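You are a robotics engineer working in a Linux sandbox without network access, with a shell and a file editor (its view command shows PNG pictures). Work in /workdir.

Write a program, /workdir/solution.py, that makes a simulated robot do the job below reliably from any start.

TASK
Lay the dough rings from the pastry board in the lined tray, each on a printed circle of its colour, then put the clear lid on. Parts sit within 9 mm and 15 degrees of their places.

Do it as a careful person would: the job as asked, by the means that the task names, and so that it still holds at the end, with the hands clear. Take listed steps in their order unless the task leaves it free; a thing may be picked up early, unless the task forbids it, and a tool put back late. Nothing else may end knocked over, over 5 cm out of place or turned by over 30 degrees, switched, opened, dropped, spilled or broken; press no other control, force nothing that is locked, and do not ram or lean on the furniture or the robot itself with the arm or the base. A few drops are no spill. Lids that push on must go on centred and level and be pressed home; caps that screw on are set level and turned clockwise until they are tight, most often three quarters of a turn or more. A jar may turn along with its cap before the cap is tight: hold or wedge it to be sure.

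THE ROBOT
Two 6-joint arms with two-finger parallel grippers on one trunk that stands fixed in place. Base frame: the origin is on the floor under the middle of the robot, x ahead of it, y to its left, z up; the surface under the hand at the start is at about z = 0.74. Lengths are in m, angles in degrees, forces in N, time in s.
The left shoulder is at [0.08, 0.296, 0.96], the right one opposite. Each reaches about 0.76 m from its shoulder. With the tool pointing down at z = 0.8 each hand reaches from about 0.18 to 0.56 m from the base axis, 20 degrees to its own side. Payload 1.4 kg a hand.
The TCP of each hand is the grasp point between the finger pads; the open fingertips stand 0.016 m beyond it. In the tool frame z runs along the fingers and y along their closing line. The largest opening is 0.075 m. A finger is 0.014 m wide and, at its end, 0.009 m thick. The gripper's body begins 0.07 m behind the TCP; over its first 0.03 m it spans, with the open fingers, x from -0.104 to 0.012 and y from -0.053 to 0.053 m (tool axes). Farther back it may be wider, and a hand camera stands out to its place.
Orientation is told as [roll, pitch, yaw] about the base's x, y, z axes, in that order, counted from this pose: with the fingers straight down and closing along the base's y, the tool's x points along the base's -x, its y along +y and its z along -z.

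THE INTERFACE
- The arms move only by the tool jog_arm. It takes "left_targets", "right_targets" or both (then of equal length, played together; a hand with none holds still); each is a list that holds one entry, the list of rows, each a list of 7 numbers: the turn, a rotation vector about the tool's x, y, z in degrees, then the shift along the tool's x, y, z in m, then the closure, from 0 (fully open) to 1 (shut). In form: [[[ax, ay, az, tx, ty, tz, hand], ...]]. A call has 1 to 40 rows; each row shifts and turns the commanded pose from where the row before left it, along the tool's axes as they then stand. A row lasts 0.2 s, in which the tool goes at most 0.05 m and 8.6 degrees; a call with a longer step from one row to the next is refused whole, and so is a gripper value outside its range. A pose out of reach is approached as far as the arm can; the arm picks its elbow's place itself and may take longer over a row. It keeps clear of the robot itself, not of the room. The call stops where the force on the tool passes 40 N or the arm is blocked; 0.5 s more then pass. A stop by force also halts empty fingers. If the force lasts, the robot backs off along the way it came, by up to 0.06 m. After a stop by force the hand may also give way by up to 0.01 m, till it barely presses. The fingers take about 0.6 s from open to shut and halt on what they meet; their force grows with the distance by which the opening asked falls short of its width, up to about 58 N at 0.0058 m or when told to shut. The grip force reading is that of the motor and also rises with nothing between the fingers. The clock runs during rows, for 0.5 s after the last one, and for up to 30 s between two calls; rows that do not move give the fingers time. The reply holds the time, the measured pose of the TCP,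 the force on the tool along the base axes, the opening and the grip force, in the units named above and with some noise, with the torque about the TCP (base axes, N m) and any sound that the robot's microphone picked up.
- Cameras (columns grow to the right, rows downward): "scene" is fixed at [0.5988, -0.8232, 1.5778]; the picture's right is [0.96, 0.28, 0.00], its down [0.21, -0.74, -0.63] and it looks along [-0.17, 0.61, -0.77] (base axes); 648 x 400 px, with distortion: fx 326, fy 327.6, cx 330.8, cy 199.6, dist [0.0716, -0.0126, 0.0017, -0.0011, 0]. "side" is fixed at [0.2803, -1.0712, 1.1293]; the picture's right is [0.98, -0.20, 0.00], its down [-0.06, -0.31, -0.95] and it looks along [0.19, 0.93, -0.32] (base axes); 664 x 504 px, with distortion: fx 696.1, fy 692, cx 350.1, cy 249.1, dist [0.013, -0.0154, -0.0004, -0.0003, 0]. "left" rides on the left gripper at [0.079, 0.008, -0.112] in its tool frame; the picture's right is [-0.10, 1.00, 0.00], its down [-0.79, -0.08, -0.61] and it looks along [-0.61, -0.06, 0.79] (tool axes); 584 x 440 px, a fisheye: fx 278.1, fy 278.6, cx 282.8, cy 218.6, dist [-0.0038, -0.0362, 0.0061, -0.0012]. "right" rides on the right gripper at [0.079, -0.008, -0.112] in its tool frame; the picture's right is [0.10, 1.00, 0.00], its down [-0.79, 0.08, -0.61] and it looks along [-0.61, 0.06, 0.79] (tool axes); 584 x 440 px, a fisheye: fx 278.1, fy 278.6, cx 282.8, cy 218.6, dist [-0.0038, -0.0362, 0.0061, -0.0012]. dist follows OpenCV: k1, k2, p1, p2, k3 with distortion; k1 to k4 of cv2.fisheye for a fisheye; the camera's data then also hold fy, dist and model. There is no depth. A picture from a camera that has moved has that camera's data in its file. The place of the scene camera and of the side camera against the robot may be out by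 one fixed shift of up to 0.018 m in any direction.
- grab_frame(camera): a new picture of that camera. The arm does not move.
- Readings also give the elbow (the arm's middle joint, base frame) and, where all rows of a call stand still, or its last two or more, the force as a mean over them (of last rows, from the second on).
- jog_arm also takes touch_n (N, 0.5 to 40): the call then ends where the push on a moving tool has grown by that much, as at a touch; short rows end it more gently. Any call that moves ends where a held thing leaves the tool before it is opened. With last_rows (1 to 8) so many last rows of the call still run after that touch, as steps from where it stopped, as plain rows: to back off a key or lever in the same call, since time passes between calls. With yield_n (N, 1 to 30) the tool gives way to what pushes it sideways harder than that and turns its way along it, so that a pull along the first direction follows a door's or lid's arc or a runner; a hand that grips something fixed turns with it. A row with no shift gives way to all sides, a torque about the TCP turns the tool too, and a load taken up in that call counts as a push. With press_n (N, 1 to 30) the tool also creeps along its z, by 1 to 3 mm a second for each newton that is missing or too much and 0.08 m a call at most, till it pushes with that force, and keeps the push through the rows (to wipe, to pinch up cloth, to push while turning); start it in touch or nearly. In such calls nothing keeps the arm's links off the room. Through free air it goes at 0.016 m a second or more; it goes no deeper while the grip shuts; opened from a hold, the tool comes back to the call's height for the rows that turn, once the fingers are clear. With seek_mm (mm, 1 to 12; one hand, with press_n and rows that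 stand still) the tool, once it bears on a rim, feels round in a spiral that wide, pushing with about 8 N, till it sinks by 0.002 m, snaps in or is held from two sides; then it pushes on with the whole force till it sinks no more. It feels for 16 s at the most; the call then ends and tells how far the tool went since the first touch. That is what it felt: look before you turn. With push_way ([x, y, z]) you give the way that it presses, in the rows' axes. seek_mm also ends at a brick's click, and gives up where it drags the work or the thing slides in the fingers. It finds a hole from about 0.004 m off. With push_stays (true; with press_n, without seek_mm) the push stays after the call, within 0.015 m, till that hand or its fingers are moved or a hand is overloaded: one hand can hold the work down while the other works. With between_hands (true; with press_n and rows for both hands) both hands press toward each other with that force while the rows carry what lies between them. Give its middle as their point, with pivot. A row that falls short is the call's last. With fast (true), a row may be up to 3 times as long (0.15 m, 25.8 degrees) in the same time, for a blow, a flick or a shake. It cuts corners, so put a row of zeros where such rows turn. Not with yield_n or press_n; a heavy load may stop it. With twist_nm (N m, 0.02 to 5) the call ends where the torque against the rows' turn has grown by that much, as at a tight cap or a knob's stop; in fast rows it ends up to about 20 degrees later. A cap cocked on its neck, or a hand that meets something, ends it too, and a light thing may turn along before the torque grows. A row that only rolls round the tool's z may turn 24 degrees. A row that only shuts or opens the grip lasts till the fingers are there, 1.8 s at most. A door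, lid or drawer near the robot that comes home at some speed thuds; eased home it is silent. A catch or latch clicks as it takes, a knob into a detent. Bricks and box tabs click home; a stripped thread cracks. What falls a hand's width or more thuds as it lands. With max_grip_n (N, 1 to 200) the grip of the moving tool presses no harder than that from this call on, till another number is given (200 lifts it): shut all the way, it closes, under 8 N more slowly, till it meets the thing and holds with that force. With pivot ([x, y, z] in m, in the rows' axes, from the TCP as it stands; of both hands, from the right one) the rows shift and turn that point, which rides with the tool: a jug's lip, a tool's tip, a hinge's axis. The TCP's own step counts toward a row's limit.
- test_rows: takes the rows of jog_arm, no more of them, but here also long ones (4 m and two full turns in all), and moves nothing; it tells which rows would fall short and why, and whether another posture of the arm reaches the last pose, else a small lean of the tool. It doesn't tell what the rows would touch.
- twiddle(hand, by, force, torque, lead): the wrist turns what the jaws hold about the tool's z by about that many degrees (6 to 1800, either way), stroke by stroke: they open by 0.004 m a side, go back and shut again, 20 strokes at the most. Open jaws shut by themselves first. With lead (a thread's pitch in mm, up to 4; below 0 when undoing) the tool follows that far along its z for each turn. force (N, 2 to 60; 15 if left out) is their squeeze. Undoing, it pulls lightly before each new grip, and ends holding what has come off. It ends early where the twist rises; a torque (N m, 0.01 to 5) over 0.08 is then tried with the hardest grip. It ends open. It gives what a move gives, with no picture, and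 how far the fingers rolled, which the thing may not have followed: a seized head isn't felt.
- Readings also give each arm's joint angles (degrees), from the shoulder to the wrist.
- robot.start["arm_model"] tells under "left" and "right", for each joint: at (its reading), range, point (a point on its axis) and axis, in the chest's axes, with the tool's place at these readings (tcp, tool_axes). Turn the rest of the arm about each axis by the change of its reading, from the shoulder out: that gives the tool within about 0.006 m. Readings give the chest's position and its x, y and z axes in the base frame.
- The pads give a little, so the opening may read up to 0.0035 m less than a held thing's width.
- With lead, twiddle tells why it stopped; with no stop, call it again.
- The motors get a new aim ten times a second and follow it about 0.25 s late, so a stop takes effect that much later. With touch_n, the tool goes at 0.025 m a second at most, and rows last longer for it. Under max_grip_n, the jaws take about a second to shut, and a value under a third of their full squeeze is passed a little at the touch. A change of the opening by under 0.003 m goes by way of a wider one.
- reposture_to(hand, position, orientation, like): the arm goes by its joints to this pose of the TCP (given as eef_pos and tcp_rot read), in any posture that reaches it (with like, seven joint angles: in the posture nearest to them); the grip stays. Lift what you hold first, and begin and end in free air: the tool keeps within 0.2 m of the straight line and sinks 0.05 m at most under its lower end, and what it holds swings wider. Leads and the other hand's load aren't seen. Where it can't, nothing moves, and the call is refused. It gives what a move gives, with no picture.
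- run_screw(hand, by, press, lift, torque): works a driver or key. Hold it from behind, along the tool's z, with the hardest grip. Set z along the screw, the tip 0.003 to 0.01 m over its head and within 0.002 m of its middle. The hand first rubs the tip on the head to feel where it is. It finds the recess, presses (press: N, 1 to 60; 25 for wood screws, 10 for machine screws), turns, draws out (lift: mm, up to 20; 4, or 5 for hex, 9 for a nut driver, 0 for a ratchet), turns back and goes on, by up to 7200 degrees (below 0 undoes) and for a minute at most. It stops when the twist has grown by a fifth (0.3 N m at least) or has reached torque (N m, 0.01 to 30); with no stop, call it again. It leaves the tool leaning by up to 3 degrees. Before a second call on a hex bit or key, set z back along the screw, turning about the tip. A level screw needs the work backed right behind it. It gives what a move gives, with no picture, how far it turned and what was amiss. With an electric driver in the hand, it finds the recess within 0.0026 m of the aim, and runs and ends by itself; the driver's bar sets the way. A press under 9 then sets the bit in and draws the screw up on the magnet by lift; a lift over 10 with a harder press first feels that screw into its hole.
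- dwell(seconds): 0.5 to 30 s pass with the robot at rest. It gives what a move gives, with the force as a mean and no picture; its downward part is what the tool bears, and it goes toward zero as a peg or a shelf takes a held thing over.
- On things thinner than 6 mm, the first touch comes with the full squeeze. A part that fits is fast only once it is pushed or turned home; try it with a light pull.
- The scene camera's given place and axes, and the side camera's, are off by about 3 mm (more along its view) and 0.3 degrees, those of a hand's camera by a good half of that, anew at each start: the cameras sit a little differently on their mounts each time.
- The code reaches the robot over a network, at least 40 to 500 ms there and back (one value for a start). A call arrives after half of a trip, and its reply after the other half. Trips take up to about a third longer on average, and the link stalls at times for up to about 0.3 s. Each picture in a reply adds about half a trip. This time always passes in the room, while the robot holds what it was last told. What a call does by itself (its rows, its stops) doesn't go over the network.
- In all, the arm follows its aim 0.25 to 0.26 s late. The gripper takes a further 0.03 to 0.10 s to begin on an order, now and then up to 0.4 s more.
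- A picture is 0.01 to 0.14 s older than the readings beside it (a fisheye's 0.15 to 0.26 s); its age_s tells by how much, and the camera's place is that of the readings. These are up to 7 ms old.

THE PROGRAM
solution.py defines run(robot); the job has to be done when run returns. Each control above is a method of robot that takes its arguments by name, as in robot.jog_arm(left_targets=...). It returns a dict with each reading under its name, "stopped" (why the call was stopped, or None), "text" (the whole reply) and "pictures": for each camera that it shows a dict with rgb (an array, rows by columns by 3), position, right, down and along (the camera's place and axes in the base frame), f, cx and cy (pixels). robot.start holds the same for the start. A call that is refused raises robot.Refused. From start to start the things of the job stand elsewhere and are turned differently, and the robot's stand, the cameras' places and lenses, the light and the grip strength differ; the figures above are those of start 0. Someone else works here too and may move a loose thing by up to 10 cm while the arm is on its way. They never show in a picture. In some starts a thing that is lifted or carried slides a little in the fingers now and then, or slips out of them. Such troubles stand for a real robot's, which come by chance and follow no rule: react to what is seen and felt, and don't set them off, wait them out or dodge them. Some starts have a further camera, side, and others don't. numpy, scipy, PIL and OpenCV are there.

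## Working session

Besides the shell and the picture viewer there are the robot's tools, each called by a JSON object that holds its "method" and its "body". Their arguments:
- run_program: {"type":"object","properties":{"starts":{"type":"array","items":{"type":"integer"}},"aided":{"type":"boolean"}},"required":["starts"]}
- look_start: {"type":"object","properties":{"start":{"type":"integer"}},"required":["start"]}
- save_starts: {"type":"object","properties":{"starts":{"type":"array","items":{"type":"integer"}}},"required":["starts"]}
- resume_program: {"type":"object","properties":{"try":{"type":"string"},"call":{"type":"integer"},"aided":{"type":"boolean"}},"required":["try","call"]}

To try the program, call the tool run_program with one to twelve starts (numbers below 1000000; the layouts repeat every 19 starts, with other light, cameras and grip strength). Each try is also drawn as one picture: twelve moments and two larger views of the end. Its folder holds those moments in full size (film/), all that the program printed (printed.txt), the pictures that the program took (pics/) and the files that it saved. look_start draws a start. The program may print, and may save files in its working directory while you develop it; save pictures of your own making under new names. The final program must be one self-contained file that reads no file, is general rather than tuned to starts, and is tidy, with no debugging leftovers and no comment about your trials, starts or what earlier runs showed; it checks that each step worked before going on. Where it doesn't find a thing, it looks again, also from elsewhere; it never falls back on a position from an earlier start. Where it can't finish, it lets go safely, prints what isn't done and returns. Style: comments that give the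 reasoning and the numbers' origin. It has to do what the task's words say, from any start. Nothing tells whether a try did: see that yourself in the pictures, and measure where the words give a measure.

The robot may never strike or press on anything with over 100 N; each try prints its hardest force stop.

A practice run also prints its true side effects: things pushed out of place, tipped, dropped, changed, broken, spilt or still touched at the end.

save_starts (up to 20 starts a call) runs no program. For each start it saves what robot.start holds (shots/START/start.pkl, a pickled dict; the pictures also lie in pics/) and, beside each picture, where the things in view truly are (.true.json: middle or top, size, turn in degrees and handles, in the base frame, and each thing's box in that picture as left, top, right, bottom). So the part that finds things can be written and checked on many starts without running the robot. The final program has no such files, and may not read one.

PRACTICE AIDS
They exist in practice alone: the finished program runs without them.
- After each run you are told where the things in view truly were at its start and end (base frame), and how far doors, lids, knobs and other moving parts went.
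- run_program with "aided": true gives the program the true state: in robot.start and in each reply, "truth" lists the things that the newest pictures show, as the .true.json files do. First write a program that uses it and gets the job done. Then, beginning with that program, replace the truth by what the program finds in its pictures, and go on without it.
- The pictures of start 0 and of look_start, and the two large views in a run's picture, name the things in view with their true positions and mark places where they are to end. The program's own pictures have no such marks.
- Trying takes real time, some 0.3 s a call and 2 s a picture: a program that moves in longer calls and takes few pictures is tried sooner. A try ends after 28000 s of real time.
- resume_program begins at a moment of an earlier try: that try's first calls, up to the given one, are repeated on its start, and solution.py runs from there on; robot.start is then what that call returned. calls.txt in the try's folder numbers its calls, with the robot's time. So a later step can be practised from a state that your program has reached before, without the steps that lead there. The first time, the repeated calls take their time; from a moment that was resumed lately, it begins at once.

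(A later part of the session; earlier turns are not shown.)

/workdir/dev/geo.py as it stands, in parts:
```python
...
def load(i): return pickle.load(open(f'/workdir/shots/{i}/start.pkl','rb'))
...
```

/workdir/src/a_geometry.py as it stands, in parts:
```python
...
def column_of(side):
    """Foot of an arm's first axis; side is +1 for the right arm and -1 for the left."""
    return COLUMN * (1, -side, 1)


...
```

```bash
cd /workdir; cat src/c_belief.py
```

```text
# ---------------------------------------------------------------- what is known

# An arm's errors, six numbers each: joint offsets; sag per metre of the hand's lever; backlash;
# a wobble that changes as the joints move; the arm's seat and the camera's seat (shift, turn).
OFFSET, SAG, BACKLASH, WOBBLE, SEAT, MOUNT = (slice(6 * k, 6 * k + 6) for k in range(6))
WOBBLE_SIZE = np.array([0.06, 0.08, 0.08, 0.1, 0.1, 0.1]) * DEG
ERROR_MEAN = np.r_[np.zeros(6), np.array([0, 1.8, 0, 2, 2, 0]) * DEG,
                   np.array([-0.14, -0.06, -0.03, -0.06, -0.11, -0.1]) * DEG, np.zeros(18)]
ERROR_SIZE = np.r_[np.full(6, 2.5 * DEG), np.array([0, 1.5, 1.5, 3, 3, 0]) * DEG, np.full(6, 0.05 * DEG), WOBBLE_SIZE,
                   0.012, 0.012, 0.008, np.full(3, 0.8 * DEG), np.full(3, 0.001), np.full(3, 0.2 * DEG)]
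TRAY = slice(72, 77)   # x, y, yaw and the circles' two pitches follow both arms' errors in the filter's state


class Ring:
    """A ring that has been seen; its place is kept by the Belief."""

    def __init__(self, colour):
        self.colour = colour
        self.failures = 0     # tries with it that went wrong
        self.layings = 0      # times that it was set down on a circle
        self.tried = []       # closing lines of the jaws in tries with it since the last that worked

    def grudge(self, rotations):
        """A cost for holding the hand within 30 degrees of a way that has just failed."""
        return sum(3 * ramp(rotations[..., :3, 1] @ line, np.cos(30 * DEG), 1) for line in self.tried)


class Belief:
    """An extended Kalman filter over the arms' errors, the tray's pose and the rings' places."""

    def __init__(self):
        self.state = np.r_[ERROR_MEAN, ERROR_MEAN, 0, 0, 0, CELL_PITCH]
        self.spread = np.diag(np.r_[ERROR_SIZE, ERROR_SIZE, 0, 0, 0, 0.0003, 0.0003] ** 2)
        self.rings = []
        self.cell_colours = None   # None while the tray's place is unknown
        self.row_orders = list(itertools.permutations(range(3)))   # the orders that the rows' colours may have
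        self.sightings = []        # circles and rings seen while the tray is sought
        self.tray_hint = None      # where circles were last seen
        self.lost_at = None        # where a ring last went missing
        self.board = None
        self.outermost = COLUMN[1]   # how far to the left rings have lain
        x, y = np.meshgrid(np.arange(0.16, 0.9, 0.004), np.arange(-0.6, 0.7, 0.004))
        self.table_grid = np.stack([x, y, np.full_like(x, BOARD_Z)], -1)
        self.wood = np.zeros(x.shape)

    # -- arms

    @staticmethod
    def part(side):
        return slice(0, 36) if side > 0 else slice(36, 72)

    def joint_errors(self, side, q, last_way):
        """True less read joint angles, and the hand's lever about each joint."""
        errors = self.state[self.part(side)]
        tool, points, axes = forward(side, q)
        lever = -np.cross(axes, carry(tool, (-0.04, 0, -0.09)) - points)[:, 2]
        return errors[OFFSET] + errors[SAG] * lever + errors[BACKLASH] * last_way + errors[WOBBLE], lever

    def seat(self, side):
        column = pose(np.eye(3), column_of(side))
        return column @ small_pose(self.state[self.part(side)][SEAT]) @ np.linalg.inv(column)

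    def tool(self, side, q, last_way):
        """Where the tool truly is at the readings q."""
        return self.seat(side) @ forward(side, q + self.joint_errors(side, q, last_way)[0])[0]

    def readings_for(self, side, tool):
        """The joint readings, backlash aside, at which the tool is truly at this pose (or these like poses)."""
        true = inverse(side, np.linalg.inv(self.seat(side)) @ tool)
        q = np.median(true.reshape(-1, 6), 0) - self.state[self.part(side)][OFFSET]
        return true - self.joint_errors(side, q, 0)[0]

    def mount(self, arm):
        return arm.mount @ small_pose(self.state[self.part(arm.side)][MOUNT])

    def camera(self, arm):
        return self.tool(arm.side, arm.q, arm.last_way) @ self.mount(arm)

    def camera_motions(self, arm):
        """How the camera turns and shifts (about the base's origin) with each of the arm's errors."""
        errors, lever = self.joint_errors(arm.side, arm.q, arm.last_way)
        _, points, axes = forward(arm.side, arm.q + errors)
        seat, camera = self.seat(arm.side), self.camera(arm)
        axes = axes @ seat[:3, :3].T
        joints = np.c_[axes, np.cross(carry(seat, points), axes)]

        def free(own_axes, about):
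            return np.r_[np.c_[np.zeros((3, 3)), own_axes], np.c_[own_axes, np.cross(about, own_axes)]]

        return np.r_[joints, joints * lever[:, None], joints * arm.last_way[:, None], joints,
                     free(np.eye(3), column_of(arm.side)), free(camera[:3, :3].T, camera[:3, 3])]

    def arm_moved(self, side, travel):
        """The wobble forgets its value over some 8 degrees of a joint's travel."""
        index = np.arange(len(self.state))[self.part(side)][WOBBLE]
        keep = np.exp(-(travel + 0.1 * DEG) / (8 * DEG))
        self.state[index] *= keep
        self.spread[index] *= keep[:, None]
        self.spread[:, index] *= keep
        self.spread[index, index] += (1 - keep**2) * WOBBLE_SIZE**2

    # -- things

    def slot(self, ring):
        return TRAY.stop + 3 * self.rings.index(ring) + np.arange(3)

    def place(self, ring):
        return self.state[self.slot(ring)]

    def loosen(self, index, by):
        self.spread[index, index] += np.square(by)

    def add(self, ring, place, doubt):
        self.rings.append(ring)
        self.state = np.r_[self.state, place]
        self.spread = np.pad(self.spread, (0, 3))
        self.loosen(self.slot(ring), doubt)
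        self.outermost = max(self.outermost, place[1])

    def forget(self, ring):
        keep = np.delete(np.arange(len(self.state)), self.slot(ring))
        self.state, self.spread = self.state[keep], self.spread[np.ix_(keep, keep)]
        self.rings.remove(ring)

    def tray_may_have_moved(self, by):
        """The light tray slides when a finger meets its wall, and takes the rings in it along."""
        if self.cell_colours is None:
            return
        motions = np.zeros((len(self.state), 3))
        motions[TRAY][:3] = np.eye(3)
        for ring in self.rings:
            if box_distance(place := self.place(ring), self.tray_box()) < 0:
                motions[self.slot(ring)] = np.c_[np.eye(3)[:, :2], np.cross(UP, place - self.cells().mean(0))]
        motions *= by, by, by / 0.25
        self.spread = self.spread + motions @ motions.T

    def hand_was_at(self, point):
        """Fingers may have nudged what lies near them."""
        for ring in self.rings:
            if np.linalg.norm(self.place(ring) - point) < 0.095:
                self.loosen(self.slot(ring), (0.0015, 0.0015, 0.0002))
        if box_distance(point, self.tray_box()) < 0.04:
            self.tray_may_have_moved(0.001)

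    def cells(self):
        x, y, yaw, *pitch = self.state[TRAY]
        return carry(pose(turn(2, yaw), (x, y, TRAY_FLOOR_Z)), np.c_[CELLS * pitch, np.zeros(len(CELLS))])

    def tray_box(self):
        return self.state[TRAY][:2], self.state[TRAY][2], TRAY_HALF

    def level_at(self, point):
        """Height of what a ring at this place lies on, and whether it is well clear of any step."""
        if self.cell_colours is not None and (inside := -box_distance(point, self.tray_box())) > 0:
            return TRAY_FLOOR_Z, inside > TRAY_WALL + 0.02
        inside = -box_distance(point, self.board) if self.board else -1
        return (BOARD_Z if inside > 0 else TABLE_Z), not -0.03 < inside < 0.01

    def correct(self, rows, misses, noise):
        """The Kalman update for misses = rows @ (truth - state) + noise; gives the step and the new spread."""
        cross = self.spread @ rows.T
        gain = np.linalg.solve(rows @ cross + np.diag(noise**2), cross.T).T
        spread = self.spread - gain @ cross.T
        return gain @ misses, (spread + spread.T) / 2

    def rest_rings(self):
        """Rings on the table and on the board lie at known heights, which ties down the plane."""
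        for ring in self.rings:
            place, z = self.place(ring), self.slot(ring)[2]
            level, flat = self.level_at(place)
            miss = level + TUBE_HEIGHT - place[2]
            if flat and level != TRAY_FLOOR_Z and abs(miss) < 0.002 + 2 * np.sqrt(self.spread[z, z]):
                step, self.spread = self.correct(np.eye(len(self.state))[[z]], np.array([miss]), np.array([0.0007]))
                self.state += step

    # -- pictures

    def predict(self, arm, view, marks):
        """Pixels of the marks (rings, or numbers of cells), their slopes against the state, and their noise."""
        view.camera = self.camera(arm)
        cells, motions = self.cells(), self.camera_motions(arm)
        points = np.array([self.place(m) if isinstance(m, Ring) else cells[m] for m in marks])
        pixels = view.project(points)
        slopes = np.swapaxes(view.project(points[:, None] + 1e-6 * np.eye(3)) - pixels[:, None], 1, 2) / 1e-6
        rows = np.zeros((len(marks), 2, len(self.state)))
        plan = turn(2, self.state[TRAY][2])[:, :2]
        for row, mark, point, slope in zip(rows, marks, points, slopes):
            row[:, self.part(arm.side)] = -slope @ (np.cross(motions[:, :3], point) + motions[:, 3:]).T
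            if isinstance(mark, Ring):
                row[:, self.slot(mark)] = slope
            else:
                row[:, TRAY] = slope @ np.c_[np.eye(3)[:, :2], np.cross(UP, point - cells.mean(0)), plan * CELLS[mark]]
        # A fit is good to a third of a pixel, plus a little for the shape: dough is less true than print.
        shape = np.array([0.0005 if isinstance(m, Ring) else 0.0002 for m in marks])
        noise = np.hypot(0.35, shape * view.focal[0] / np.linalg.norm(points - view.eye, axis=1))
        return pixels, rows.reshape(2 * len(marks), -1), np.repeat(noise, 2)

    def match(self, arm, view, marks, allowed, pixels):
        """Pair marks with found pixels.  The errors of one picture go together, so each likely first pair
        is tried, and the others are added one by one given those before.  Gives {mark's index: pixel's index}."""
        if not allowed.any():
            return {}
        expected, rows, noise = self.predict(arm, view, marks)
        count = np.arange(len(marks))

        def odds(mean, spread, open_pairs):
            blocks = spread.reshape(len(marks), 2, len(marks), 2)[count, :, count] + 1e-9 * np.eye(2)
            miss = pixels - mean.reshape(-1, 1, 2)
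            far = np.einsum("mpi,mij,mpj->mp", miss, np.linalg.inv(blocks), miss)
            # Against a stray find, of which there is about one in a picture of 10^5 px.
            log_odds = np.log(1e5 / (2 * np.pi)) - 0.5 * (far + np.log(np.abs(np.linalg.det(blocks)))[:, None])
            return np.where(open_pairs & (far < 20), log_odds, -np.inf)

        start = expected.ravel(), rows @ self.spread @ rows.T + np.diag(noise**2), allowed
        first = odds(*start)
        best, tried = (0, {}), set()
        for pair in zip(*np.unravel_index(np.argsort(-first, axis=None)[:60], first.shape)):
            if pair in tried:
                continue
            (mean, spread, open_pairs), table, total, pairs = start, first, 0, {}
            while table[pair] > 0:
                total, pairs[pair[0]] = total + table[pair], pair[1]
                own = slice(2 * pair[0], 2 * pair[0] + 2)
                gain = spread[:, own] @ np.linalg.inv(spread[own, own])
                mean, spread = mean + gain @ (pixels[pair[1]] - mean[own]), spread - gain @ spread[own]
                open_pairs = open_pairs.copy()
                open_pairs[pair[0]] = open_pairs[:, pair[1]] = False
                table = odds(mean, spread, open_pairs)
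                pair = np.unravel_index(table.argmax(), table.shape)
            tried.update(pairs.items())
            best = max(best, (total, pairs), key=lambda entry: entry[0])
        return best[1]

    def surprise(self, arm, view, marks, pixels):
        """The squared Mahalanobis distance of the found pixels from the expected ones."""
        if not marks:
            return 0
        expected, rows, noise = self.predict(arm, view, marks)
        miss = (pixels - expected).ravel()
        return miss @ np.linalg.solve(rows @ self.spread @ rows.T + np.diag(noise**2), miss)

    def absorb(self, arm, view, marks, pixels):
        """An iterated update, since the first errors of some degrees are too large for one linear step."""
        if not marks:
            return
        before = self.state.copy()
        for _ in range(3):
            expected, rows, noise = self.predict(arm, view, marks)
            step, spread = self.correct(rows, (np.array(pixels) - expected).ravel() + rows @ (self.state - before), noise)
            self.state = before + step
        self.spread = spread
        view.camera = self.camera(arm)

    def find_tray(self, view, circles, rings):
        """Lay the grid of 5 by 3 cells over the circles (and the rings on them) seen in the last four pictures.
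        It counts only if no grid fits nearly as well that is off by a cell or has other colours in its rows."""
        rings = [f for f in rings if not self.board or box_distance(view.on_level(f[1], BOARD_Z), self.board) > 0]
        # Each as (place in plan, colour, weight, age); a ring weighs little, as it may lie off its circle.
        new = [(view.on_level(f[1], TRAY_FLOOR_Z + lift)[:2] @ (1, 1j), f[0], weight, 0)
               for finds, lift, weight in ((circles, 0, 1), (rings, TUBE_HEIGHT, 0.2)) for f in finds]
        self.sightings = new + [(*old[:3], old[3] + 1) for old in self.sightings
                                if old[3] < 3 and all(abs(old[0] - sighting[0]) > 0.035 for sighting in new)]
        if len(new) < 5:
            return False
        points, colours, weights, _ = map(np.array, zip(*self.sightings))
        grid = (CELLS * CELL_PITCH) @ (1, 1j)
        turned = np.exp(1j * (self.state[TRAY][2] + np.arange(-90, 90, 2) * DEG))[:, None, None] * (grid - grid[:, None])
        guesses = (points[:len(new), None, None, None] + turned).reshape(-1, 3, 5)
        in_row = np.array([ramp(np.abs(guesses - point).min(2), 0.026, 0.004) for point in points])
        scores = np.array([in_row[np.arange(len(points)), :, np.argsort(order)[colours]].sum(0) for order in self.row_orders])
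        order, best = np.unravel_index(scores.argmax(), scores.shape)
        score = scores[order, best]
        scores[order, np.abs(guesses - guesses[best]).max((1, 2)) < 0.04] = 0
        if score < max(6, scores.max() + 1.2):
            return False
        self.row_orders, self.sightings = [self.row_orders[order]], []
        self.cell_colours = np.repeat(self.row_orders[0], 5)
        cell, find = np.nonzero(np.abs(guesses[best].reshape(-1, 1) - points) < 0.015)
        rows = np.c_[np.ones(len(cell)), grid[cell]] * weights[find, None]
        (middle, way), *_ = np.linalg.lstsq(rows, (points * weights)[find], rcond=None)
        self.state[TRAY][:3] = middle.real, middle.imag, np.angle(way)
        self.loosen(TRAY.start + np.arange(3), (0.01, 0.01, 0.05))
        return True

    def expect_worse(self, arm):
        """Now and then a joint gives more than the model says, or the tray has had a push."""
        self.loosen(np.arange(len(self.state))[self.part(arm.side)][WOBBLE], 3 * WOBBLE_SIZE)
        self.tray_may_have_moved(0.003)

    def see(self, arm, view):
        """Take in one picture: the arm's errors, the tray, rings that are new, moved or gone, and the board."""
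        rings = view.rings([(ring.colour, self.place(ring)) for ring in self.rings])
        circles = view.circles(rings)
        finds, seen_from = rings + circles, view.camera
        pixels = view.project(np.reshape([f[1] for f in finds], (-1, 3)))
        fresh = self.cell_colours is None and self.find_tray(view, circles, rings)
        marks = list(self.rings) + ([] if self.cell_colours is None else list(range(len(CELLS))))
        kinds = [m.colour if isinstance(m, Ring) else 3 + self.cell_colours[m] for m in marks]
        allowed = np.equal.outer(kinds, [f[0] + 3 * (k >= len(rings)) for k, f in enumerate(finds)])
        usual = self.spread.copy()
        self.expect_worse(arm)
        pairs = self.match(arm, view, marks, allowed, pixels)
        paired, paired_pixels = [marks[m] for m in pairs], pixels[list(pairs.values())]
        self.spread = usual
        if self.surprise(arm, view, paired, paired_pixels) > 20 + 3 * len(pairs):
            self.expect_worse(arm)
        if fresh:   # its place came from this very picture, so it says nothing about the arm
            self.loosen(TRAY.start + np.arange(3), (0.1, 0.1, 0.3))
        self.absorb(arm, view, paired, paired_pixels)

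        shift = view.camera @ np.linalg.inv(seen_from)
        strays = [(k, f[0], carry(shift, f[1]), f[2]) for k, f in enumerate(finds) if k not in pairs.values()]
        stray_circles = [view.on_level(point, TRAY_FLOOR_Z) for k, _, point, _ in strays if k >= len(rings)]
        unseen = {ring: self.place(ring) for k, ring in enumerate(self.rings) if k not in pairs}
        self.sort_out_rings(arm, view, list(unseen), [(*s[1:], pixels[s[0]]) for s in strays if s[0] < len(rings)])
        if self.cell_colours is not None:
            # Circles where there should be none, or several laid rings gone at once: the tray has been moved.
            stray_circles = [c for c in stray_circles if np.linalg.norm(self.cells() - c, axis=1).min() > 0.007]
            gone = [p for ring, p in unseen.items() if box_distance(p, self.tray_box()) < 0
                    and (ring not in self.rings or np.linalg.norm(self.place(ring) - p) > 0.007)]
            if len(stray_circles) >= 2 or len(gone) >= 3:
                self.cell_colours, self.tray_hint = None, self.cells().mean(0)
        if len(stray_circles) >= 5:
            self.tray_hint = np.median(stray_circles, 0)
        self.map_board(view)

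    def in_tray_wall(self, view, place):
        """Whether the line of sight to a place ends on the tray's wall, whose steel mirrors the rings."""
        if self.cell_colours is None:
            return False
        at_ring, at_rim = (box_distance(point, self.tray_box()) for point in (place, view.on_level(place, TRAY_TOP_Z)))
        return at_ring > -TRAY_WALL and min(at_ring, at_rim) < 0.003

    def sort_out_rings(self, arm, view, unseen, strays):
        """Enter rings that were found where none was expected, and drop those that are plainly gone."""
        new, pixels = [], []
        for colour, point, share, pixel in strays:
            place = view.on_level(point, BOARD_Z + 0.004)
            place = view.on_level(point, self.level_at(place)[0] + TUBE_HEIGHT)
            if share < 0.55 or view.slant(place) > 62 * DEG or self.in_tray_wall(view, place):
                continue
            near = [ring for ring in self.rings if ring.colour == colour and np.linalg.norm(self.place(ring) - place) < 0.03]
            if any(ring not in unseen for ring in near):
                continue
            ring = near[0] if near else Ring(colour)
            if near:
                self.forget(ring)
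                unseen.remove(ring)
            # Two rings can't overlap on one level, so one that does lies on top of the other.
            on_top = any(np.linalg.norm(self.place(other) - place) < 2 * RING_RADIUS - 0.012
                         for other in self.rings if other not in unseen)
            if on_top:
                place = view.on_level(point, place[2] + 1.5 * TUBE_HEIGHT)
            self.add(ring, place, (0.1, 0.1, 0.003 if self.level_at(place)[1] and self.board and not on_top else 0.007))
            new.append(ring)
            pixels.append(pixel)
        self.absorb(arm, view, new, pixels)
        for ring in unseen:
            crowded = any(np.linalg.norm(self.place(ring) - self.place(other)) < 0.03 and other.colour == ring.colour
                          for other in self.rings if other is not ring and other not in unseen)
            if crowded or view.lacks_ring(ring.colour, self.place(ring)) and view.slant(self.place(ring)) < 55 * DEG:
                self.lost_at = self.place(ring)
                self.forget(ring)

    def map_board(self, view):
        """Keep a plan of where wood shows, newer pictures counting more, and box its largest patch."""
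        bare = view.clear * (cv2.dilate(np.max(view.dough, 0), np.ones((5, 5))) < 0.5)
        weight = 0.5 * view.sample(bare, self.table_grid) * (view.slant(self.table_grid) < 55 * DEG)
        self.wood += weight * (view.sample(view.wood, self.table_grid) - self.wood)
        patch = cv2.morphologyEx((self.wood > 0.45).astype(np.uint8), cv2.MORPH_OPEN, np.ones((3, 3)))
        _, labels, stats, _ = cv2.connectedComponentsWithStats(patch)
        areas = stats[1:, cv2.CC_STAT_AREA]
        if len(areas) and areas.max() > 1000:   # 13 cm square, in cells of 4 mm
            middle, sides, angle = cv2.minAreaRect(self.table_grid[labels == areas.argmax() + 1][:, :2].astype(np.float32))
            self.board = np.array(middle), angle * DEG, np.array(sides) / 2
```

```bash
cd /workdir; cat src/b_vision.py; cat dev/wrap.py; cat dev/lib.py
```

```text
# ---------------------------------------------------------------- pictures

AROUND = np.linspace(0, 2 * np.pi, 48, endpoint=False)
SPOKES = np.stack([np.cos(AROUND), np.sin(AROUND), 0 * AROUND], -1)


def grey_of(rgb):
    """A camera's colour cast: the commonest (log R/G, log B/G) in a wide view, which is the grey table and wall."""
    pixels = rgb[::3, ::3].reshape(-1, 3).astype(float)
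    pixels = pixels[(pixels.min(1) > 50) & (pixels.max(1) < 240)]
    if len(pixels) < 100:
        return np.zeros(2)
    chroma = np.log(pixels[:, [0, 2]] / pixels[:, [1]])
    mode = np.median(chroma, 0)
    for radius in (0.15, 0.1, 0.06, 0.06):
        distance = np.linalg.norm(chroma - mode, axis=1)
        mode = np.median(chroma[distance <= max(radius, distance.min())], 0)
    return mode


def robust_solve(rows, misses, usable, scale, stiffness):
    """Least squares that sheds misses well over `scale`; `stiffness` holds each unknown near zero."""
    weights = usable.astype(float)
    for width in (4, 3, 2, 1, 1, 1):
        weighted = rows * weights[:, None]
        solution = np.linalg.solve(weighted.T @ rows + np.diag(stiffness), weighted.T @ misses)
        left = misses - rows @ solution
        weights = usable / (1 + (left / (width * scale)) ** 2) ** 2
    return solution, usable & (np.abs(left) < 1.5 * scale)


def peak_offsets(profiles, steps):
    """Where along each profile its highest value lies, refined by a parabola."""
    top = profiles[:, 1:-1].argmax(1) + 1
    before, at, after = (profiles[np.arange(len(top)), top + k] for k in (-1, 0, 1))
    refine = np.clip((before - after) / (2 * (before - 2 * at + after) - 1e-9), -1, 1)
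    return steps[top] + refine * (steps[1] - steps[0])


def rounded_rectangle(half, corner, count):
    """Points round a rectangle with rounded corners, `count` on each side, and their outward normals."""
    points, normals = [], []
    for quarter in turn(2, np.arange(4) * np.pi / 2):
        inner = np.r_[np.abs(half @ quarter[:2, :2]) - corner, 0]
        for along, angle in [(a, 0) for a in np.linspace(-1, 1, count)] + [(1, 30 * DEG), (1, 60 * DEG)]:
            normals.append(quarter @ turn(2, angle)[:, 0])
            points.append(quarter @ (inner * (1, along, 0)) + corner * normals[-1])
    return np.array(points), np.array(normals)


def lid_edges():
    """The edges of the lid's blue parts (rim outside and inside, handle) in its own axes:
    points, normals away from the blue, and the heights of each edge's foot and top."""
    parts = ((LID_HALF, LID_CORNER, 21, 1, -0.0007, 0.0007), (LID_HALF - LID_RIM, LID_CORNER - LID_RIM, 21, -1, -0.0007, 0.0007),
             (HANDLE_HALF, 0.004, 5, 1, 0.005, HANDLE_TOP))
    edges = []
    for half, corner, count, sign, foot, top in parts:
        points, normals = rounded_rectangle(half, corner, count)
        edges.append((points, sign * normals, np.tile((foot, top), (len(points), 1))))
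    return [np.concatenate(column) for column in zip(*edges)]


class View:
    """One picture of a hand camera, with the camera's pose as far as it is known."""

    def __init__(self, picture, grey, camera):
        self.camera = camera
        self.focal = np.array([picture["f"], picture["fy"]])
        self.centre = np.array([picture["cx"], picture["cy"]])
        self.distortion = np.asarray(picture["dist"], float)
        self.grey = np.float32(grey)
        self.rgb = cv2.GaussianBlur(picture["rgb"].astype(np.float32), (0, 0), 0.6) + 2
        self.tell_colours()
        # The fisheye's picture ends in a black rim at about 290 px from its middle.
        v, u = np.indices(self.blue.shape)
        self.clear = (np.hypot(u - self.centre[0], v - self.centre[1]) < 1.03 * self.focal[0]).astype(np.float32)

    def tell_colours(self):
        """Soft masks.  Log colour ratios do not change with shadow.  Against grey, (red, blue) is about
        (.05, -.20) on plain dough, (.33, -.26) on cocoa, (-.18, -.56) on pandan, (.16, -.25) on the
        board's wood and (-.5, .4) on the lid's rim."""
        self.log = np.log(self.rgb + 6)
        green = self.rgb[..., 1]
        red = np.log(self.rgb[..., 0] / green) - self.grey[0]
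        blue = np.log(self.rgb[..., 2] / green) - self.grey[1]
        lit = ramp(green, 12, 26)
        plain = ramp(red, 0.15, 0.07) * ramp(red, -0.1, -0.03) * ramp(blue, -0.05, -0.13) * ramp(blue, -0.42, -0.32)
        # The blurred edges of yellow print have that hue too, but are thin; so have a ring's shadow
        # and its mirror image in the tray's wall, but these are half as bright as the ring beside them.
        plain = cv2.morphologyEx(plain * ramp(green / np.percentile(green, 70), 0.35, 0.6), cv2.MORPH_OPEN, np.ones((3, 3)))
        brightest = cv2.dilate(green * ramp(plain, 0.2, 0.6), np.ones((31, 31))) + 1
        self.dough = [
            plain * ramp(green / brightest, 0.52, 0.7),
            ramp(red, 0.19, 0.29) * ramp(blue, -0.5, -0.42) * ramp(blue, 0.1, 0.0) * lit,
            ramp(red, -0.02, -0.13) * ramp(blue, -0.2, -0.4) * lit]
        self.wood = ramp(red, 0.06, 0.11) * ramp(blue, -0.1, -0.17)
        self.blue = ramp(blue - red, 0.25, 0.65) * ramp(blue, 0.05, 0.25) * ramp(red, 0, -0.2) * lit

    def see_through(self, lid):
        """Take off the haze of the lid's pane: a bluish 0.3 of the brightness that paper has under it."""
        outline = self.project(carry(lid, rounded_rectangle(LID_HALF - LID_RIM, LID_CORNER - LID_RIM, 21)[0]))
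        pane = cv2.fillPoly(np.zeros_like(self.clear), [np.round(outline).astype(np.int32)], 1) * self.clear > 0
        if pane.any():
            tint = np.exp([self.grey[0] - 0.13, 0, self.grey[1] + 0.13])
            self.rgb[pane] = np.maximum(self.rgb[pane] - 0.3 * np.percentile(self.rgb[pane, 1], 75) * tint, 2)
            self.clear[cv2.dilate(self.blue, np.ones((3, 3))) > 0.5] = 0
            self.tell_colours()

    @property
    def eye(self):
        return self.camera[:3, 3]

    def project(self, points):
        local = (points - self.eye) @ self.camera[:3, :3]
        off_axis = np.hypot(local[..., 0], local[..., 1]) + 1e-12
        angle = np.minimum(np.arctan2(off_axis, local[..., 2]), 1.5)
        bent = angle * np.polyval([*self.distortion[::-1], 1], angle**2)
        return local[..., :2] * (bent / off_axis)[..., None] * self.focal + self.centre

    def sample(self, image, points):
        pixels = self.project(points).astype(np.float32)
        return cv2.remap(np.asarray(image, np.float32), pixels[..., 0], pixels[..., 1], cv2.INTER_LINEAR)

    def hide(self, points):
        """Leave out the part of the picture that something with these corner points covers."""
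        hull = cv2.convexHull(np.round(self.project(points)).astype(np.int32))
        cv2.fillConvexPoly(self.clear, hull, 0)
        cv2.polylines(self.clear, [hull], True, 0, 5)

    def slant(self, points):
        """Angle from the vertical under which the points are seen."""
        return np.arccos(unit(self.eye - points)[..., 2])

    def on_level(self, point, z):
        """Where the line of sight through a point meets the height z."""
        return self.eye + (point - self.eye) * (z - self.eye[2]) / (point[2] - self.eye[2])

    def plan_grid(self, z, cell):
        """Points at height z over what the camera sees steeply enough."""
        extent = np.clip(1.8 * (self.eye[2] - z) + 0.04, 0.1, 0.6)
        reach = np.arange(-extent, extent, cell)
        return np.stack(np.broadcast_arrays(self.eye[0] + reach, self.eye[1] + reach[:, None], z), -1)

    def spots(self, images, z, bands, least):
        """Middles of round patterns in the plan view of each image at height z, as (image's index, point).

        bands lists the pattern as (inner radius, outer radius, weight of the mean over that band).
        """
        cell = 0.002
        grid = self.plan_grid(z, cell)
        clear = self.sample(self.clear, grid)
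        radius = np.hypot(*np.mgrid[-18:19, -18:19]) * cell
        kernel = sum(weight * (band := (radius >= inner) & (radius < outer)) / band.sum() for inner, outer, weight in bands)
        found = []
        for index, image in enumerate(images):
            score = cv2.filter2D(self.sample(image, grid) * clear, -1, kernel)
            peaks = (score >= cv2.dilate(score, np.ones((17, 17)))) & (score > least)
            found += [(index, point) for point in grid[peaks][np.argsort(-score[peaks])[:40]]]
        return found

    def ring_outline(self, middle, axis):
        """Points on the silhouette of a ring, and the silhouette's outward normals there."""
        sight = unit(middle - self.eye)
        across = unit(np.cross(sight, self.camera[:3, 1]))
        normals = SPOKES[:, :1] * across + SPOKES[:, 1:2] * np.cross(sight, across)
        for _ in range(3):
            along = (normals @ axis)[:, None]
            flat = normals - along * axis
            tube = np.sqrt(TUBE_WIDTH**2 * (1 - along**2) + (TUBE_HEIGHT * along) ** 2)
            points = middle + RING_CORE * unit(flat) + (TUBE_WIDTH**2 * flat + TUBE_HEIGHT**2 * along * axis) / tube
            rays = unit(points - self.eye)
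            normals = unit(normals - (normals * rays).sum(1, keepdims=True) * rays)
        return points, normals

    def fit_ring(self, colour, middle, axis=UP):
        """Fit a ring's silhouette near `middle`.  Gives its middle (the range comes from its size)
        and the share of the outline that agrees, or None."""
        steps = np.linspace(-0.006, 0.006, 31)
        for _ in range(3):
            points, normals = self.ring_outline(middle, axis)
            probes = points[:, None] + normals[:, None] * steps[:, None]
            dough = self.sample(self.dough[colour], probes)
            fall = cv2.GaussianBlur(-np.gradient(dough, axis=1), (9, 1), 1.5)
            usable = ((dough[:, :10].mean(1) > 0.4) & (dough[:, -6:].mean(1) < 0.35)
                      & (self.sample(self.clear, probes[:, 10:21]).min(1) > 0.5))
            if usable.sum() < 14:
                return None
            distance = np.linalg.norm(middle - self.eye)
            shift, agree = robust_solve(normals, peak_offsets(fall, steps), usable,
                                        0.0005 + 0.5 * distance / self.focal[0], np.full(3, 0.002))
            middle = middle + shift
        # An outline seen from one side only would trade place against size.
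        if np.linalg.norm(SPOKES[agree].sum(0)) > 0.55 * agree.sum():
            return None
        return middle, agree.mean()

    def lacks_ring(self, colour, middle):
        """Whether the top of a ring at this place would be in the picture, and its colour isn't there."""
        top = (middle + RING_CORE * SPOKES)[None]
        return self.sample(self.clear, top).mean() > 0.8 and self.sample(self.dough[colour], top).mean() < 0.15

    def rings(self, expected):
        """All rings in view as (colour, middle, share of the outline seen); `expected` are further places to try."""
        bands = ((0.011, 0.023, 1), (0, 0.005, -0.3), (0.029, 0.036, -0.7))
        found = []
        for colour, seed in self.spots(self.dough, BOARD_Z + 0.004, bands, 0.3) + expected:
            limit = 80 * DEG if np.linalg.norm(seed - self.eye) < 0.25 else 68 * DEG
            if self.slant(seed) > limit or any(np.linalg.norm(self.on_level(f[1], seed[2]) - seed) < 0.02 for f in found):
                continue
            fit = self.fit_ring(colour, seed)
            if fit and fit[1] > 0.4 and 0.85 < np.linalg.norm(fit[0] - self.eye) / np.linalg.norm(seed - self.eye) < 1.2:
                found.append((colour, *fit))
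        return found

    def fit_circle(self, middle):
        """Fit a printed circle near `middle`: its colour, middle and the share of its line seen, or None."""
        steps, radius = np.linspace(-0.004, 0.004, 33), CIRCLE_RADIUS
        for _ in range(3):
            probes = middle + SPOKES[:, None] * (radius + steps[:, None])
            # All three inks are dark in blue, and the paper is bright.
            ink = cv2.GaussianBlur(-self.sample(self.log[..., 2], probes), (17, 1), 3)
            usable = ((ink.max(1) > ink[:, 0] + 0.08) & (ink.max(1) > ink[:, -1] + 0.04)
                      & (self.sample(self.clear, probes).min(1) > 0.5))
            if usable.sum() < 24:
                return None
            shift, agree = robust_solve(np.c_[SPOKES[:, :2], np.ones(len(SPOKES))], peak_offsets(ink, steps),
                                        usable, 0.0007, np.full(3, 0.01))
            middle, radius = middle + (*shift[:2], 0), radius + shift[2]
        if agree.mean() < 0.6 or abs(radius / CIRCLE_RADIUS - 1) > 0.12:
            return None
        line, paper = self.sample(self.log, middle + SPOKES[agree] * np.array([radius, 0.6 * radius])[:, None, None])
        red, green, blue = np.median(paper - line, 0)   # what the ink takes from the paper's light
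        colour = 2 if red > green else 0 if green < 0.55 * blue else 1
        return (colour, middle, agree.mean()) if blue > 0.1 else None

    def circles(self, rings):
        """All printed circles in view that no ring lies on."""
        lines = np.minimum(cv2.morphologyEx(self.log[..., 2], cv2.MORPH_BLACKHAT, np.ones((11, 11))), 0.3)
        covered = [self.on_level(middle, TRAY_FLOOR_Z + TUBE_HEIGHT) for _, middle, _ in rings]
        found = []
        for _, seed in self.spots([lines], TRAY_FLOOR_Z, ((0.024, 0.028, 1), (0.009, 0.02, -1)), 0.07):
            free = all(np.linalg.norm(seed - c) > 0.04 for c in covered)
            if free and self.slant(seed) < 62 * DEG and (fit := self.fit_circle(seed)):
                found.append(fit)
        return found

    def spot_lid(self, z):
        """The pose at which a lid at height z best covers the blue in the picture, or None."""
        cell = 0.004
        grid = self.plan_grid(z, cell)
        blue = self.sample(self.blue * self.clear, grid)
        around = np.stack(np.mgrid[-60:61, -60:61][::-1], -1) * cell
        best = 0.3, None
        for yaw in np.arange(-90, 90, 3) * DEG:
            edge = box_distance(around, (0, yaw, LID_HALF - LID_CORNER)) - LID_CORNER
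            parts = ((np.abs(edge + LID_RIM / 2) < 0.005, 0.8), (box_distance(around, (0, yaw, HANDLE_HALF)) < 0, 0.2),
                     ((edge < -0.035) & (edge > -0.09), -1))
            score = cv2.filter2D(blue, -1, sum(weight * part / part.sum() for part, weight in parts),
                                 borderType=cv2.BORDER_CONSTANT)
            if score.max() > best[0]:
                best = score.max(), pose(turn(2, yaw), grid.reshape(-1, 3)[score.argmax()])
        return best[1]

    def fit_lid(self, lid, doubt):
        """Fit the lid's edges near a pose that may be off by `doubt` (shift and turn, in the lid's axes).
        Gives the pose, or None if the edges in view don't agree with it."""
        points, normals, heights = lid_edges()
        guess = lid
        for span in (0.012, 0.009, 0.005, 0.004, 0.004):
            eye = carry(np.linalg.inv(lid), self.eye)
            # An edge that faces the camera shows its foot, one that faces away its top.
            at = points + np.where(((eye - points) * normals).sum(1) > 0, *heights.T)[:, None] * UP
            steps = np.linspace(-span, span, 41)
            probes = carry(lid, at[:, None] + normals[:, None] * steps[:, None])
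            fall = cv2.GaussianBlur(-np.gradient(self.sample(self.blue, probes), axis=1), (9, 1), 1.5)
            in_view = self.sample(self.clear, probes).min(1) > 0.5
            usable = in_view & (fall.max(1) > 0.06)
            # What an edge's picture measures is the shift across both the edge and the line of sight.
            across = unit(np.cross(np.cross(UP, normals), at - eye))
            misses = peak_offsets(fall, steps) * (across * normals).sum(1)
            rotation, shift = difference(guess, lid)
            rows, so_far = np.c_[across, np.cross(at, across)], np.r_[shift, rotation]
            # Neighbouring points err together, so each counts as no better than 2 mm against the doubt.
            step, agree = robust_solve(rows, misses + rows @ so_far, usable, 0.0004 + span / 8, (0.002 / np.array(doubt)) ** 2)
            lid = guess @ small_pose(step)
        if agree.sum() < max(40, 0.5 * in_view.sum()) or (np.abs(normals[agree, :2]) > 0.8).sum(0).min() < 4:
            return None
        return lid


# ================= development logging (not part of the final program)
import pickle, time, traceback
LOG=[]; EV=[]
np.set_printoptions(precision=1,suppress=True,linewidth=220)
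class Rec:
    def __init__(s,r): s._r=r; s.start=r.start; s.Refused=r.Refused; s.t=0; s.truth=r.start.get('truth'); s.n=0
    def __getattr__(s,n):
        f=getattr(s._r,n)
        def call(**k):
            r=f(**k); s.n+=1; s.t=r.get('time_s',s.t); s.last=r
            if r.get('truth'): s.truth=r['truth']
            LOG.append((n,k,r))
            if s.t>1900: raise SystemExit('time cap')
            return r
        return call
def ev(*a): EV.append(' '.join(['%3d %5.0f'%(ROB.n,ROB.t),*map(str,a)]))
def _patch():
    see,match,pick,lay,trim,follow,chk,grip,plan=Belief.see,Belief.match,Job.pick,Job.lay,Arm.trim,Arm.follow,HeldRing.find_in,Arm.grip,Job.plan
    info={}
    def match2(s,*a):
        r=match(s,*a); info['m']=(len(r),len(a[-1])); return r
    def see2(s,arm,view):
        T0=arm.tool; old={r:s.place(r) for r in s.rings}; info['m']=None
        SNAP.append(dict(n=ROB.n,hand=arm.hand,q=arm.q.copy(),way=arm.last_way.copy(),opening=arm.opening,cam0=view.camera,grey=np.median(arm.greys,0),rings=[(r.colour,s.place(r)) for r in s.rings],clear=np.packbits(view.clear>0)))
        see(s,arm,view); SNAP[-1].update(cam=view.camera,tool=arm.tool,cells=s.cells(),board=s.board)
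        ch=['+%d%s'%(r.colour,(s.place(r)*1000).round()) for r in s.rings if r not in old]+['-%d%s'%(r.colour,(p*1000).round()) for r,p in old.items() if r not in s.rings]+['~%d%s'%(r.colour,(s.place(r)-p)*1000) for r,p in old.items() if r in s.rings and np.linalg.norm(s.place(r)-p)>.003 and len(SNAP)>11]
        ev('  see',arm.hand[0],info['m'],len(s.rings),'T' if s.cell_colours is not None else '-',(arm.tool[:3,3]-T0[:3,3])*1000,*ch)
    def pick2(s,arm,ring,tc):
        g=Grasps(s.belief,arm,s.belief.place(ring),ring); c,R,o=g.best(tc)
        ev('PICK',arm.hand,COLOURS[ring.colour],(s.belief.place(ring)*1000).round(),'cost %.1f'%c,'yaw/tilt',round(np.arctan2(-R[0,1],R[1,1])/DEG),round(np.arctan2(-R[2,0],-R[2,2])/DEG),'open %.0f'%(o*1000)); pick(s,arm,ring,tc); ev('  held',s.held.middle*1000,'%.0f'%(s.held.tilt/DEG))
    def lay2(s,target):
        h=s.held; c,R,o,fl=min([(*Grasps(s.belief,h.arm,target()+f*UP,h.ring).best(tilt_change_cost(TILTS,h.tilt)),f) for f in FALLS],key=lambda w:w[0]+((w[3]-FALLS[0])/.004)**2)
        ev('LAY',(target()*1000).round(),fl,'cost %.1f'%c,'yaw/tilt',round(np.arctan2(-R[0,1],R[1,1])/DEG),round(np.arctan2(-R[2,0],-R[2,2])/DEG),'open %.0f'%(o*1000)); lay(s,target)
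        ev('  laid off',(s.belief.place(h.ring)-target())*1000 if h.ring in s.belief.rings else 'lost')
    def trim2(s,goal,points=(GRASP,),**k):
        m=lambda:(carry(s.tool,np.array(points))-carry(goal,np.array(points))).ravel()*1000
        a=m(); n=ROB.n; r=trim(s,goal,points,**k); ev('  trim',a,'->',m(),ROB.n-n); return r
    def follow2(s,path,free=True):
        q0=s.q.copy(); follow(s,path,free)
        if not len(path): return
        bl=s.belief.state[s.belief.part(s.side)][BACKLASH]
        MOVES.append(dict(n=ROB.n,hand=s.hand,q0=q0,q=s.q.copy(),goal=path[-1],cmd=inverse(s.side,s.command),miss=s.q+bl*s.last_way-path[-1],free=free,rows=len(path),way=s.last_way.copy()))
    def chk2(s,view):
        h=s; m=h.middle.copy(); T=h.arm.tool; c=view.clear; view.clear=np.ones_like(c); f=view.fit_ring(h.ring.colour,carry(T,m),T[:3,:3]@h.axis); view.clear=c
        chk(s,view); ev('  inhand',(carry(np.linalg.inv(T),f[0])*1000,round(f[1],2)) if f else None,'->',h.middle*1000)
    def grip2(s,*a,**k):
        grip(s,*a,**k); ev('  grip',s.opening,ROB.last[s.hand+'_grip_force'],'at',carry(s.tool,GRASP)*1000)
    def plan2(s,rings):
        t=time.process_time(); r=plan(s,rings); ev('plan',len(rings),'%.1fs'%(time.process_time()-t),r and '%.1f'%r[0]); return r
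    Belief.see,Belief.match,Job.pick,Job.lay,Arm.trim,Arm.follow,HeldRing.find_in,Arm.grip,Job.plan=see2,match2,pick2,lay2,trim2,follow2,chk2,grip2,plan2
SNAP=[]; MOVES=[]
_run=run
def run(robot):
    global ROB
    ROB=Rec(robot); _patch()
    try: _run(ROB)
    except SystemExit as e: print('dev stop:',e)
    except Exception: EV.append(traceback.format_exc()); print(traceback.format_exc()[-1500:])
    finally:
        if ROB.truth:
            r=robot.grab_frame(camera='scene'); LOG.append(('grab_frame',{},r)); T=r['truth']; t=[t for t in T if 'tray' in t['name']][0]; t0=[t for t in robot.start['truth'] if 'tray' in t['name']][0]
            C=carry(pose(turn(2,(t['yaw']+90)*DEG),(*t['centre'][:2],.752)),np.c_[CELLS*CELL_PITCH,np.zeros(15)]); o=[]
            for g in T:
                if 'ring' in g['name']:
                    c=COLOURS.index(g['name'].split()[0]); d=(np.array(g['centre'])-C[(2-c)*5:(3-c)*5])*1000; k=np.linalg.norm(d,axis=1).argmin(); o.append(((2-c)*5+k,np.linalg.norm(d[k]),d[k].round().astype(int)))
            o.sort(key=lambda a:a[0]); ev('TRUE',*[f'{k}:{d}' for k,_,d in o]); print('TRUE n',len(o),'worst %.1f'%max(a[1] for a in o),'mean %.1f'%np.mean([a[1] for a in o]),'tray',((np.array(t['centre'])-t0['centre'])*1000)[:2])
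        open('events.txt','w').write('\n'.join(EV)+'\n')
        for n,k,r in LOG:
            for p in r.get('pictures',{}).values(): p['rgb']=cv2.imencode('.png',p['rgb'])[1]
        pickle.dump(dict(start=robot.start,log=LOG,snap=SNAP,moves=MOVES),open('log.pkl','wb'))
_fl=View.fit_lid
def _fl2(s,lid,doubt):
    r=_fl(s,lid,doubt); ev('  fitlid',*((r[:3,3]*1000,Rotation.from_matrix(r[:3,:3]).as_rotvec()/DEG,'change',difference(lid,r)[1]*1000,difference(lid,r)[0]/DEG) if r is not None else ('none',))); return r
View.fit_lid=_fl2
_dn=Job.draw_nearer
def _dn2(s,arm,ring,a,b):
    ev('DRAW',arm.hand,s.belief.place(ring)*1000,'to',carry(b,FINGERTIP)*1000,Rotation.from_matrix(a[:3,:3]).as_euler('ZYZ',degrees=True),Rotation.from_matrix(b[:3,:3]).as_euler('ZYZ',degrees=True),s.belief.readings_for(arm.side,a)/DEG)
    _dn(s,arm,ring,a,b); ev('  drawn',s.belief.place(ring)*1000 if ring in s.belief.rings else 'lost')
Job.draw_nearer=_dn2
def attempt(action,*a):
    try: action(*a); return True
    except Setback as e: ev('SETBACK',e); print('%.0f'%ROB.t,'Setback:',str(e)[:110]); return False
_ls=Job.lid_sits
def _ls2(s,lid):
    r=_ls(s,lid); a,b=difference(s.lid_seat(lid),lid); ev('LIDSITS',r,b*1000,a/DEG); return r
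Job.lid_sits=_ls2
_sv=Job.survey
def _sv2(s): ev('SURVEY'); _sv(s); ev('  board',s.belief.board,'tray',s.belief.state[TRAY]*1000)
Job.survey=_sv2
_fl3=Job.find_lid
def _fl4(s):
    if not s.lid_tries and s.lid_at is None: ev('OFFS',*[(lambda d:(d[np.linalg.norm(d,axis=1).argmin()]*1000).round().astype(int))(s.belief.place(r)-s.belief.cells()-TUBE_HEIGHT*UP) for r in s.belief.rings])
    return _fl3(s)
Job.find_lid=_fl4
import sys,pickle,time,glob
exec(''.join(open(f).read() for f in sorted(glob.glob('/workdir/src/[a-z]_*.py'))))
np.set_printoptions(precision=2,suppress=True,linewidth=220)
def loadrun(run):
    L=pickle.load(open(f'/workdir/runs/{run}/log.pkl','rb'))
    return L
def pic(L,n):
    while L['log'][n-1][0]!='grab_frame': n-=1
    r=L['log'][n-1][2]; p=dict(list(r['pictures'].values())[0]); p['rgb']=cv2.imdecode(p['rgb'],1); return p
def snapview(L,s,final=True):
    p=pic(L,s['n']); v=View(p,s['grey'],s['cam' if final else 'cam0']); v.clear=np.unpackbits(s['clear'])[:v.clear.size].reshape(v.clear.shape).astype(np.float32); v.rgb=p['rgb']; return v
def show(ims,name='a',per=3,scale=1):
    ims=list(ims)
    while len(ims)%per and len(ims)>per: ims.append(0*ims[0])
    m=np.vstack([np.hstack(ims[i:i+per]) for i in range(0,len(ims),per)])[...,::-1]
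    cv2.imwrite(f'/workdir/view/{name}.png',cv2.resize(m,None,fx=scale,fy=scale,interpolation=cv2.INTER_AREA if scale<1 else cv2.INTER_CUBIC))
```

```bash
cd /workdir; grep -n -i -E "DRAW|SETBACK|drawn" runs/012_start64/events.txt | cut -c1-260; ls runs/012_start64 runs/012_start64/film; cd dev; python3 - <<'E'
from lib import *
LAY=pickle.load(open('layouts.pkl','rb'))
for i in range(19):
    l=LAY[i]; P=np.array([p for c,p in l['rings']])
    r=np.minimum(np.linalg.norm((P-column_of(1))[:,:2],axis=1),np.linalg.norm((P-column_of(-1))[:,:2],axis=1))
    print(i,np.array(l['tray'][0][:2])*1000,round(l['tray'][1],1),[(tuple((P[k,:3]*1000).round().astype(int).tolist()),round(r[k],3)) for k in np.argsort(-r)[:3] if r[k]>.6])
E
```

```text
335:365   811 DRAW right [746.3 -60.3 746.6] to [701.3 -38.6 756.6] [ 19.2 128.  -90. ] [ 22.2 140.  -90. ] [ 24.8  79.7  44.3   0.5  96.6 -88.9]
340:374   831   drawn lost
342:374   831 DRAW right [747.4 -60.3 747.8] to [717.5 -62.6 757.8] [ 19.2 128.  -90. ] [ 19.9 138.  -90. ] [ 24.7  80.   43.4   1.1  96.6 -89. ]
347:385   851   drawn [746.9 -59.7 747.8]
349:385   851 DRAW right [746.9 -59.7 747.8] to [717.  -62.  757.8] [ 19.3 128.  -90. ] [ 19.9 138.  -90. ] [ 24.8  79.9  43.5   1.1  96.6 -89. ]
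354:398   875   drawn [717.  -62.  747.8]
373:425   938 DRAW right [745.9 -59.1 746.8] to [721.2 -76.  756.8] [ 19.4 128.  -90. ] [ 18.7 138.  -90. ] [ 24.9  79.9  43.7   0.8  96.5 -88.9]
378:439   974   drawn [721.2 -76.  746.8]
411:490  1100 DRAW right [745.7 -59.4 746.8] to [700.6 -37.7 756.8] [ 19.3 128.  -90. ] [ 22.3 140.  -90. ] [ 24.8  79.9  43.7   0.9  96.5 -88.9]
416:500  1128   drawn [723.3 -52.1 747.8]
418:500  1128 DRAW right [723.3 -52.1 747.8] to [632.3 -10.6 757.8] [ 20.5 134.  -90. ] [ 26.8 140.  -90. ] [ 26.   76.6  45.5   8.5  96.2 -88.5]
423:509  1146   drawn [638.7 -10.9 747.8]
runs/012_start64:
calls.txt
events.txt
film
film.png
log.pkl
pics
printed.txt
solution.py

runs/012_start64/film:
00_0s.png
01_41s.png
02_92s.png
03_136s.png
04_194s.png
05_290s.png
06_465s.png
07_651s.png
08_851s.png
09_1004s.png
10_1177s.png
11_1250s.png
0 [ 454. -203.] -90.0 [((688, 164, 748), np.float64(0.643)), ((636, -22, 748), np.float64(0.64)), ((666, 252, 748), np.float64(0.608))]
1 [ 420. -195.] -90.0 [((738, 142, 748), np.float64(0.696)), ((630, 85, 748), np.float64(0.609))]
2 [ 530. -103.] -92.0 [((700, 351, 748), np.float64(0.642)), ((659, 135, 753), np.float64(0.621))]
3 [ 509. -189.] -91.0 [((740, 121, 748), np.float64(0.703)), ((661, 11, 748), np.float64(0.667))]
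4 [ 484. -203.] -89.0 [((756, 35, 748), np.float64(0.745)), ((644, 25, 748), np.float64(0.646))]
5 [ 497. -204.] -88.0 [((692, 39, 748), np.float64(0.684)), ((676, 147, 748), np.float64(0.635))]
6 [520. -95.] -90.0 [((748, 86, 748), np.float64(0.721)), ((775, 372, 748), np.float64(0.719)), ((715, 190, 748), np.float64(0.664))]
7 [ 504. -204.] -91.0 [((747, -68, 748), np.float64(0.725)), ((670, 79, 748), np.float64(0.649))]
8 [ 470. -195.] -90.0 [((688, -6, 748), np.float64(0.693)), ((701, 107, 748), np.float64(0.669))]
9 [ 470. -195.] -90.0 [((687, 7, 748), np.float64(0.692)), ((732, 162, 748), np.float64(0.686)), ((595, 1, 757), np.float64(0.613))]
10 [ 374. -150.] -92.0 [((642, -35, 748), np.float64(0.639))]
11 [520. -95.] -90.0 [((775, 101, 748), np.float64(0.742)), ((759, 290, 748), np.float64(0.699)), ((648, 429, 748), np.float64(0.602))]
12 [ 595. -208.] -91.0 [((779, 102, 748), np.float64(0.746)), ((724, -11, 748), np.float64(0.724)), ((731, 246, 748), np.float64(0.673))]
13 [ 482. -197.] -90.0 [((755, 43, 748), np.float64(0.741)), ((654, -2, 748), np.float64(0.665)), ((674, 259, 748), np.float64(0.615))]
14 [ 443. -196.] -89.0 [((705, 49, 748), np.float64(0.692))]
15 [ 432. -204.] -88.0 [((679, -57, 748), np.float64(0.665)), ((675, 156, 748), np.float64(0.632))]
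16 [ 420. -195.] -90.0 [((658, -35, 748), np.float64(0.654)), ((660, 316, 748), np.float64(0.6))]
17 [ 385. -182.] -85.0 [((669, 44, 748), np.float64(0.661))]
18 [ 436. -194.] -90.0 [((659, 124, 748), np.float64(0.624)), ((590, 7, 748), np.float64(0.606))]
```

{"method": "look_start", "body": {"start": 7}}

```text
time_s: 0.0
left_eef_pos: [0.3494, 0.1815, 0.9603]
left_tcp_rot: [-0.6, 0.1, -0.5]
left_force: [-1.4, 0.0, 0.3]
left_moment: [-0.02, 0.03, 0.02]
left_opening: 0.075
left_grip_force: 0.0
left_joint angles: [19.3, 18.0, 0.0, 88.3, 73.7, 89.4, 18.9]
left_elbow: [0.1557, 0.2644, 1.215]
right_eef_pos: [0.3129, -0.1091, 0.9606]
right_tcp_rot: [0.5, 0.2, 0.8]
right_force: [-0.6, -0.6, -0.2]
right_moment: [0.01, -0.01, -0.03]
right_opening: 0.0751
right_grip_force: 0.0
right_joint angles: [32.6, 17.8, 0.0, 88.3, 73.7, 89.5, 31.7]
right_elbow: [0.1429, -0.2453, 1.2112]
chest position: [-0.0003, 0.0, 0.9601]
chest axes: [[1.0, 0.0, 0.0], [0.0, 1.0, 0.0], [0.0, 0.0, 1.0]]
pictures: runs/013_start7/pics/000_scene.png, runs/013_start7/pics/000_right.png, runs/013_start7/pics/000_left.png, runs/013_start7/pics/000_side.png
```

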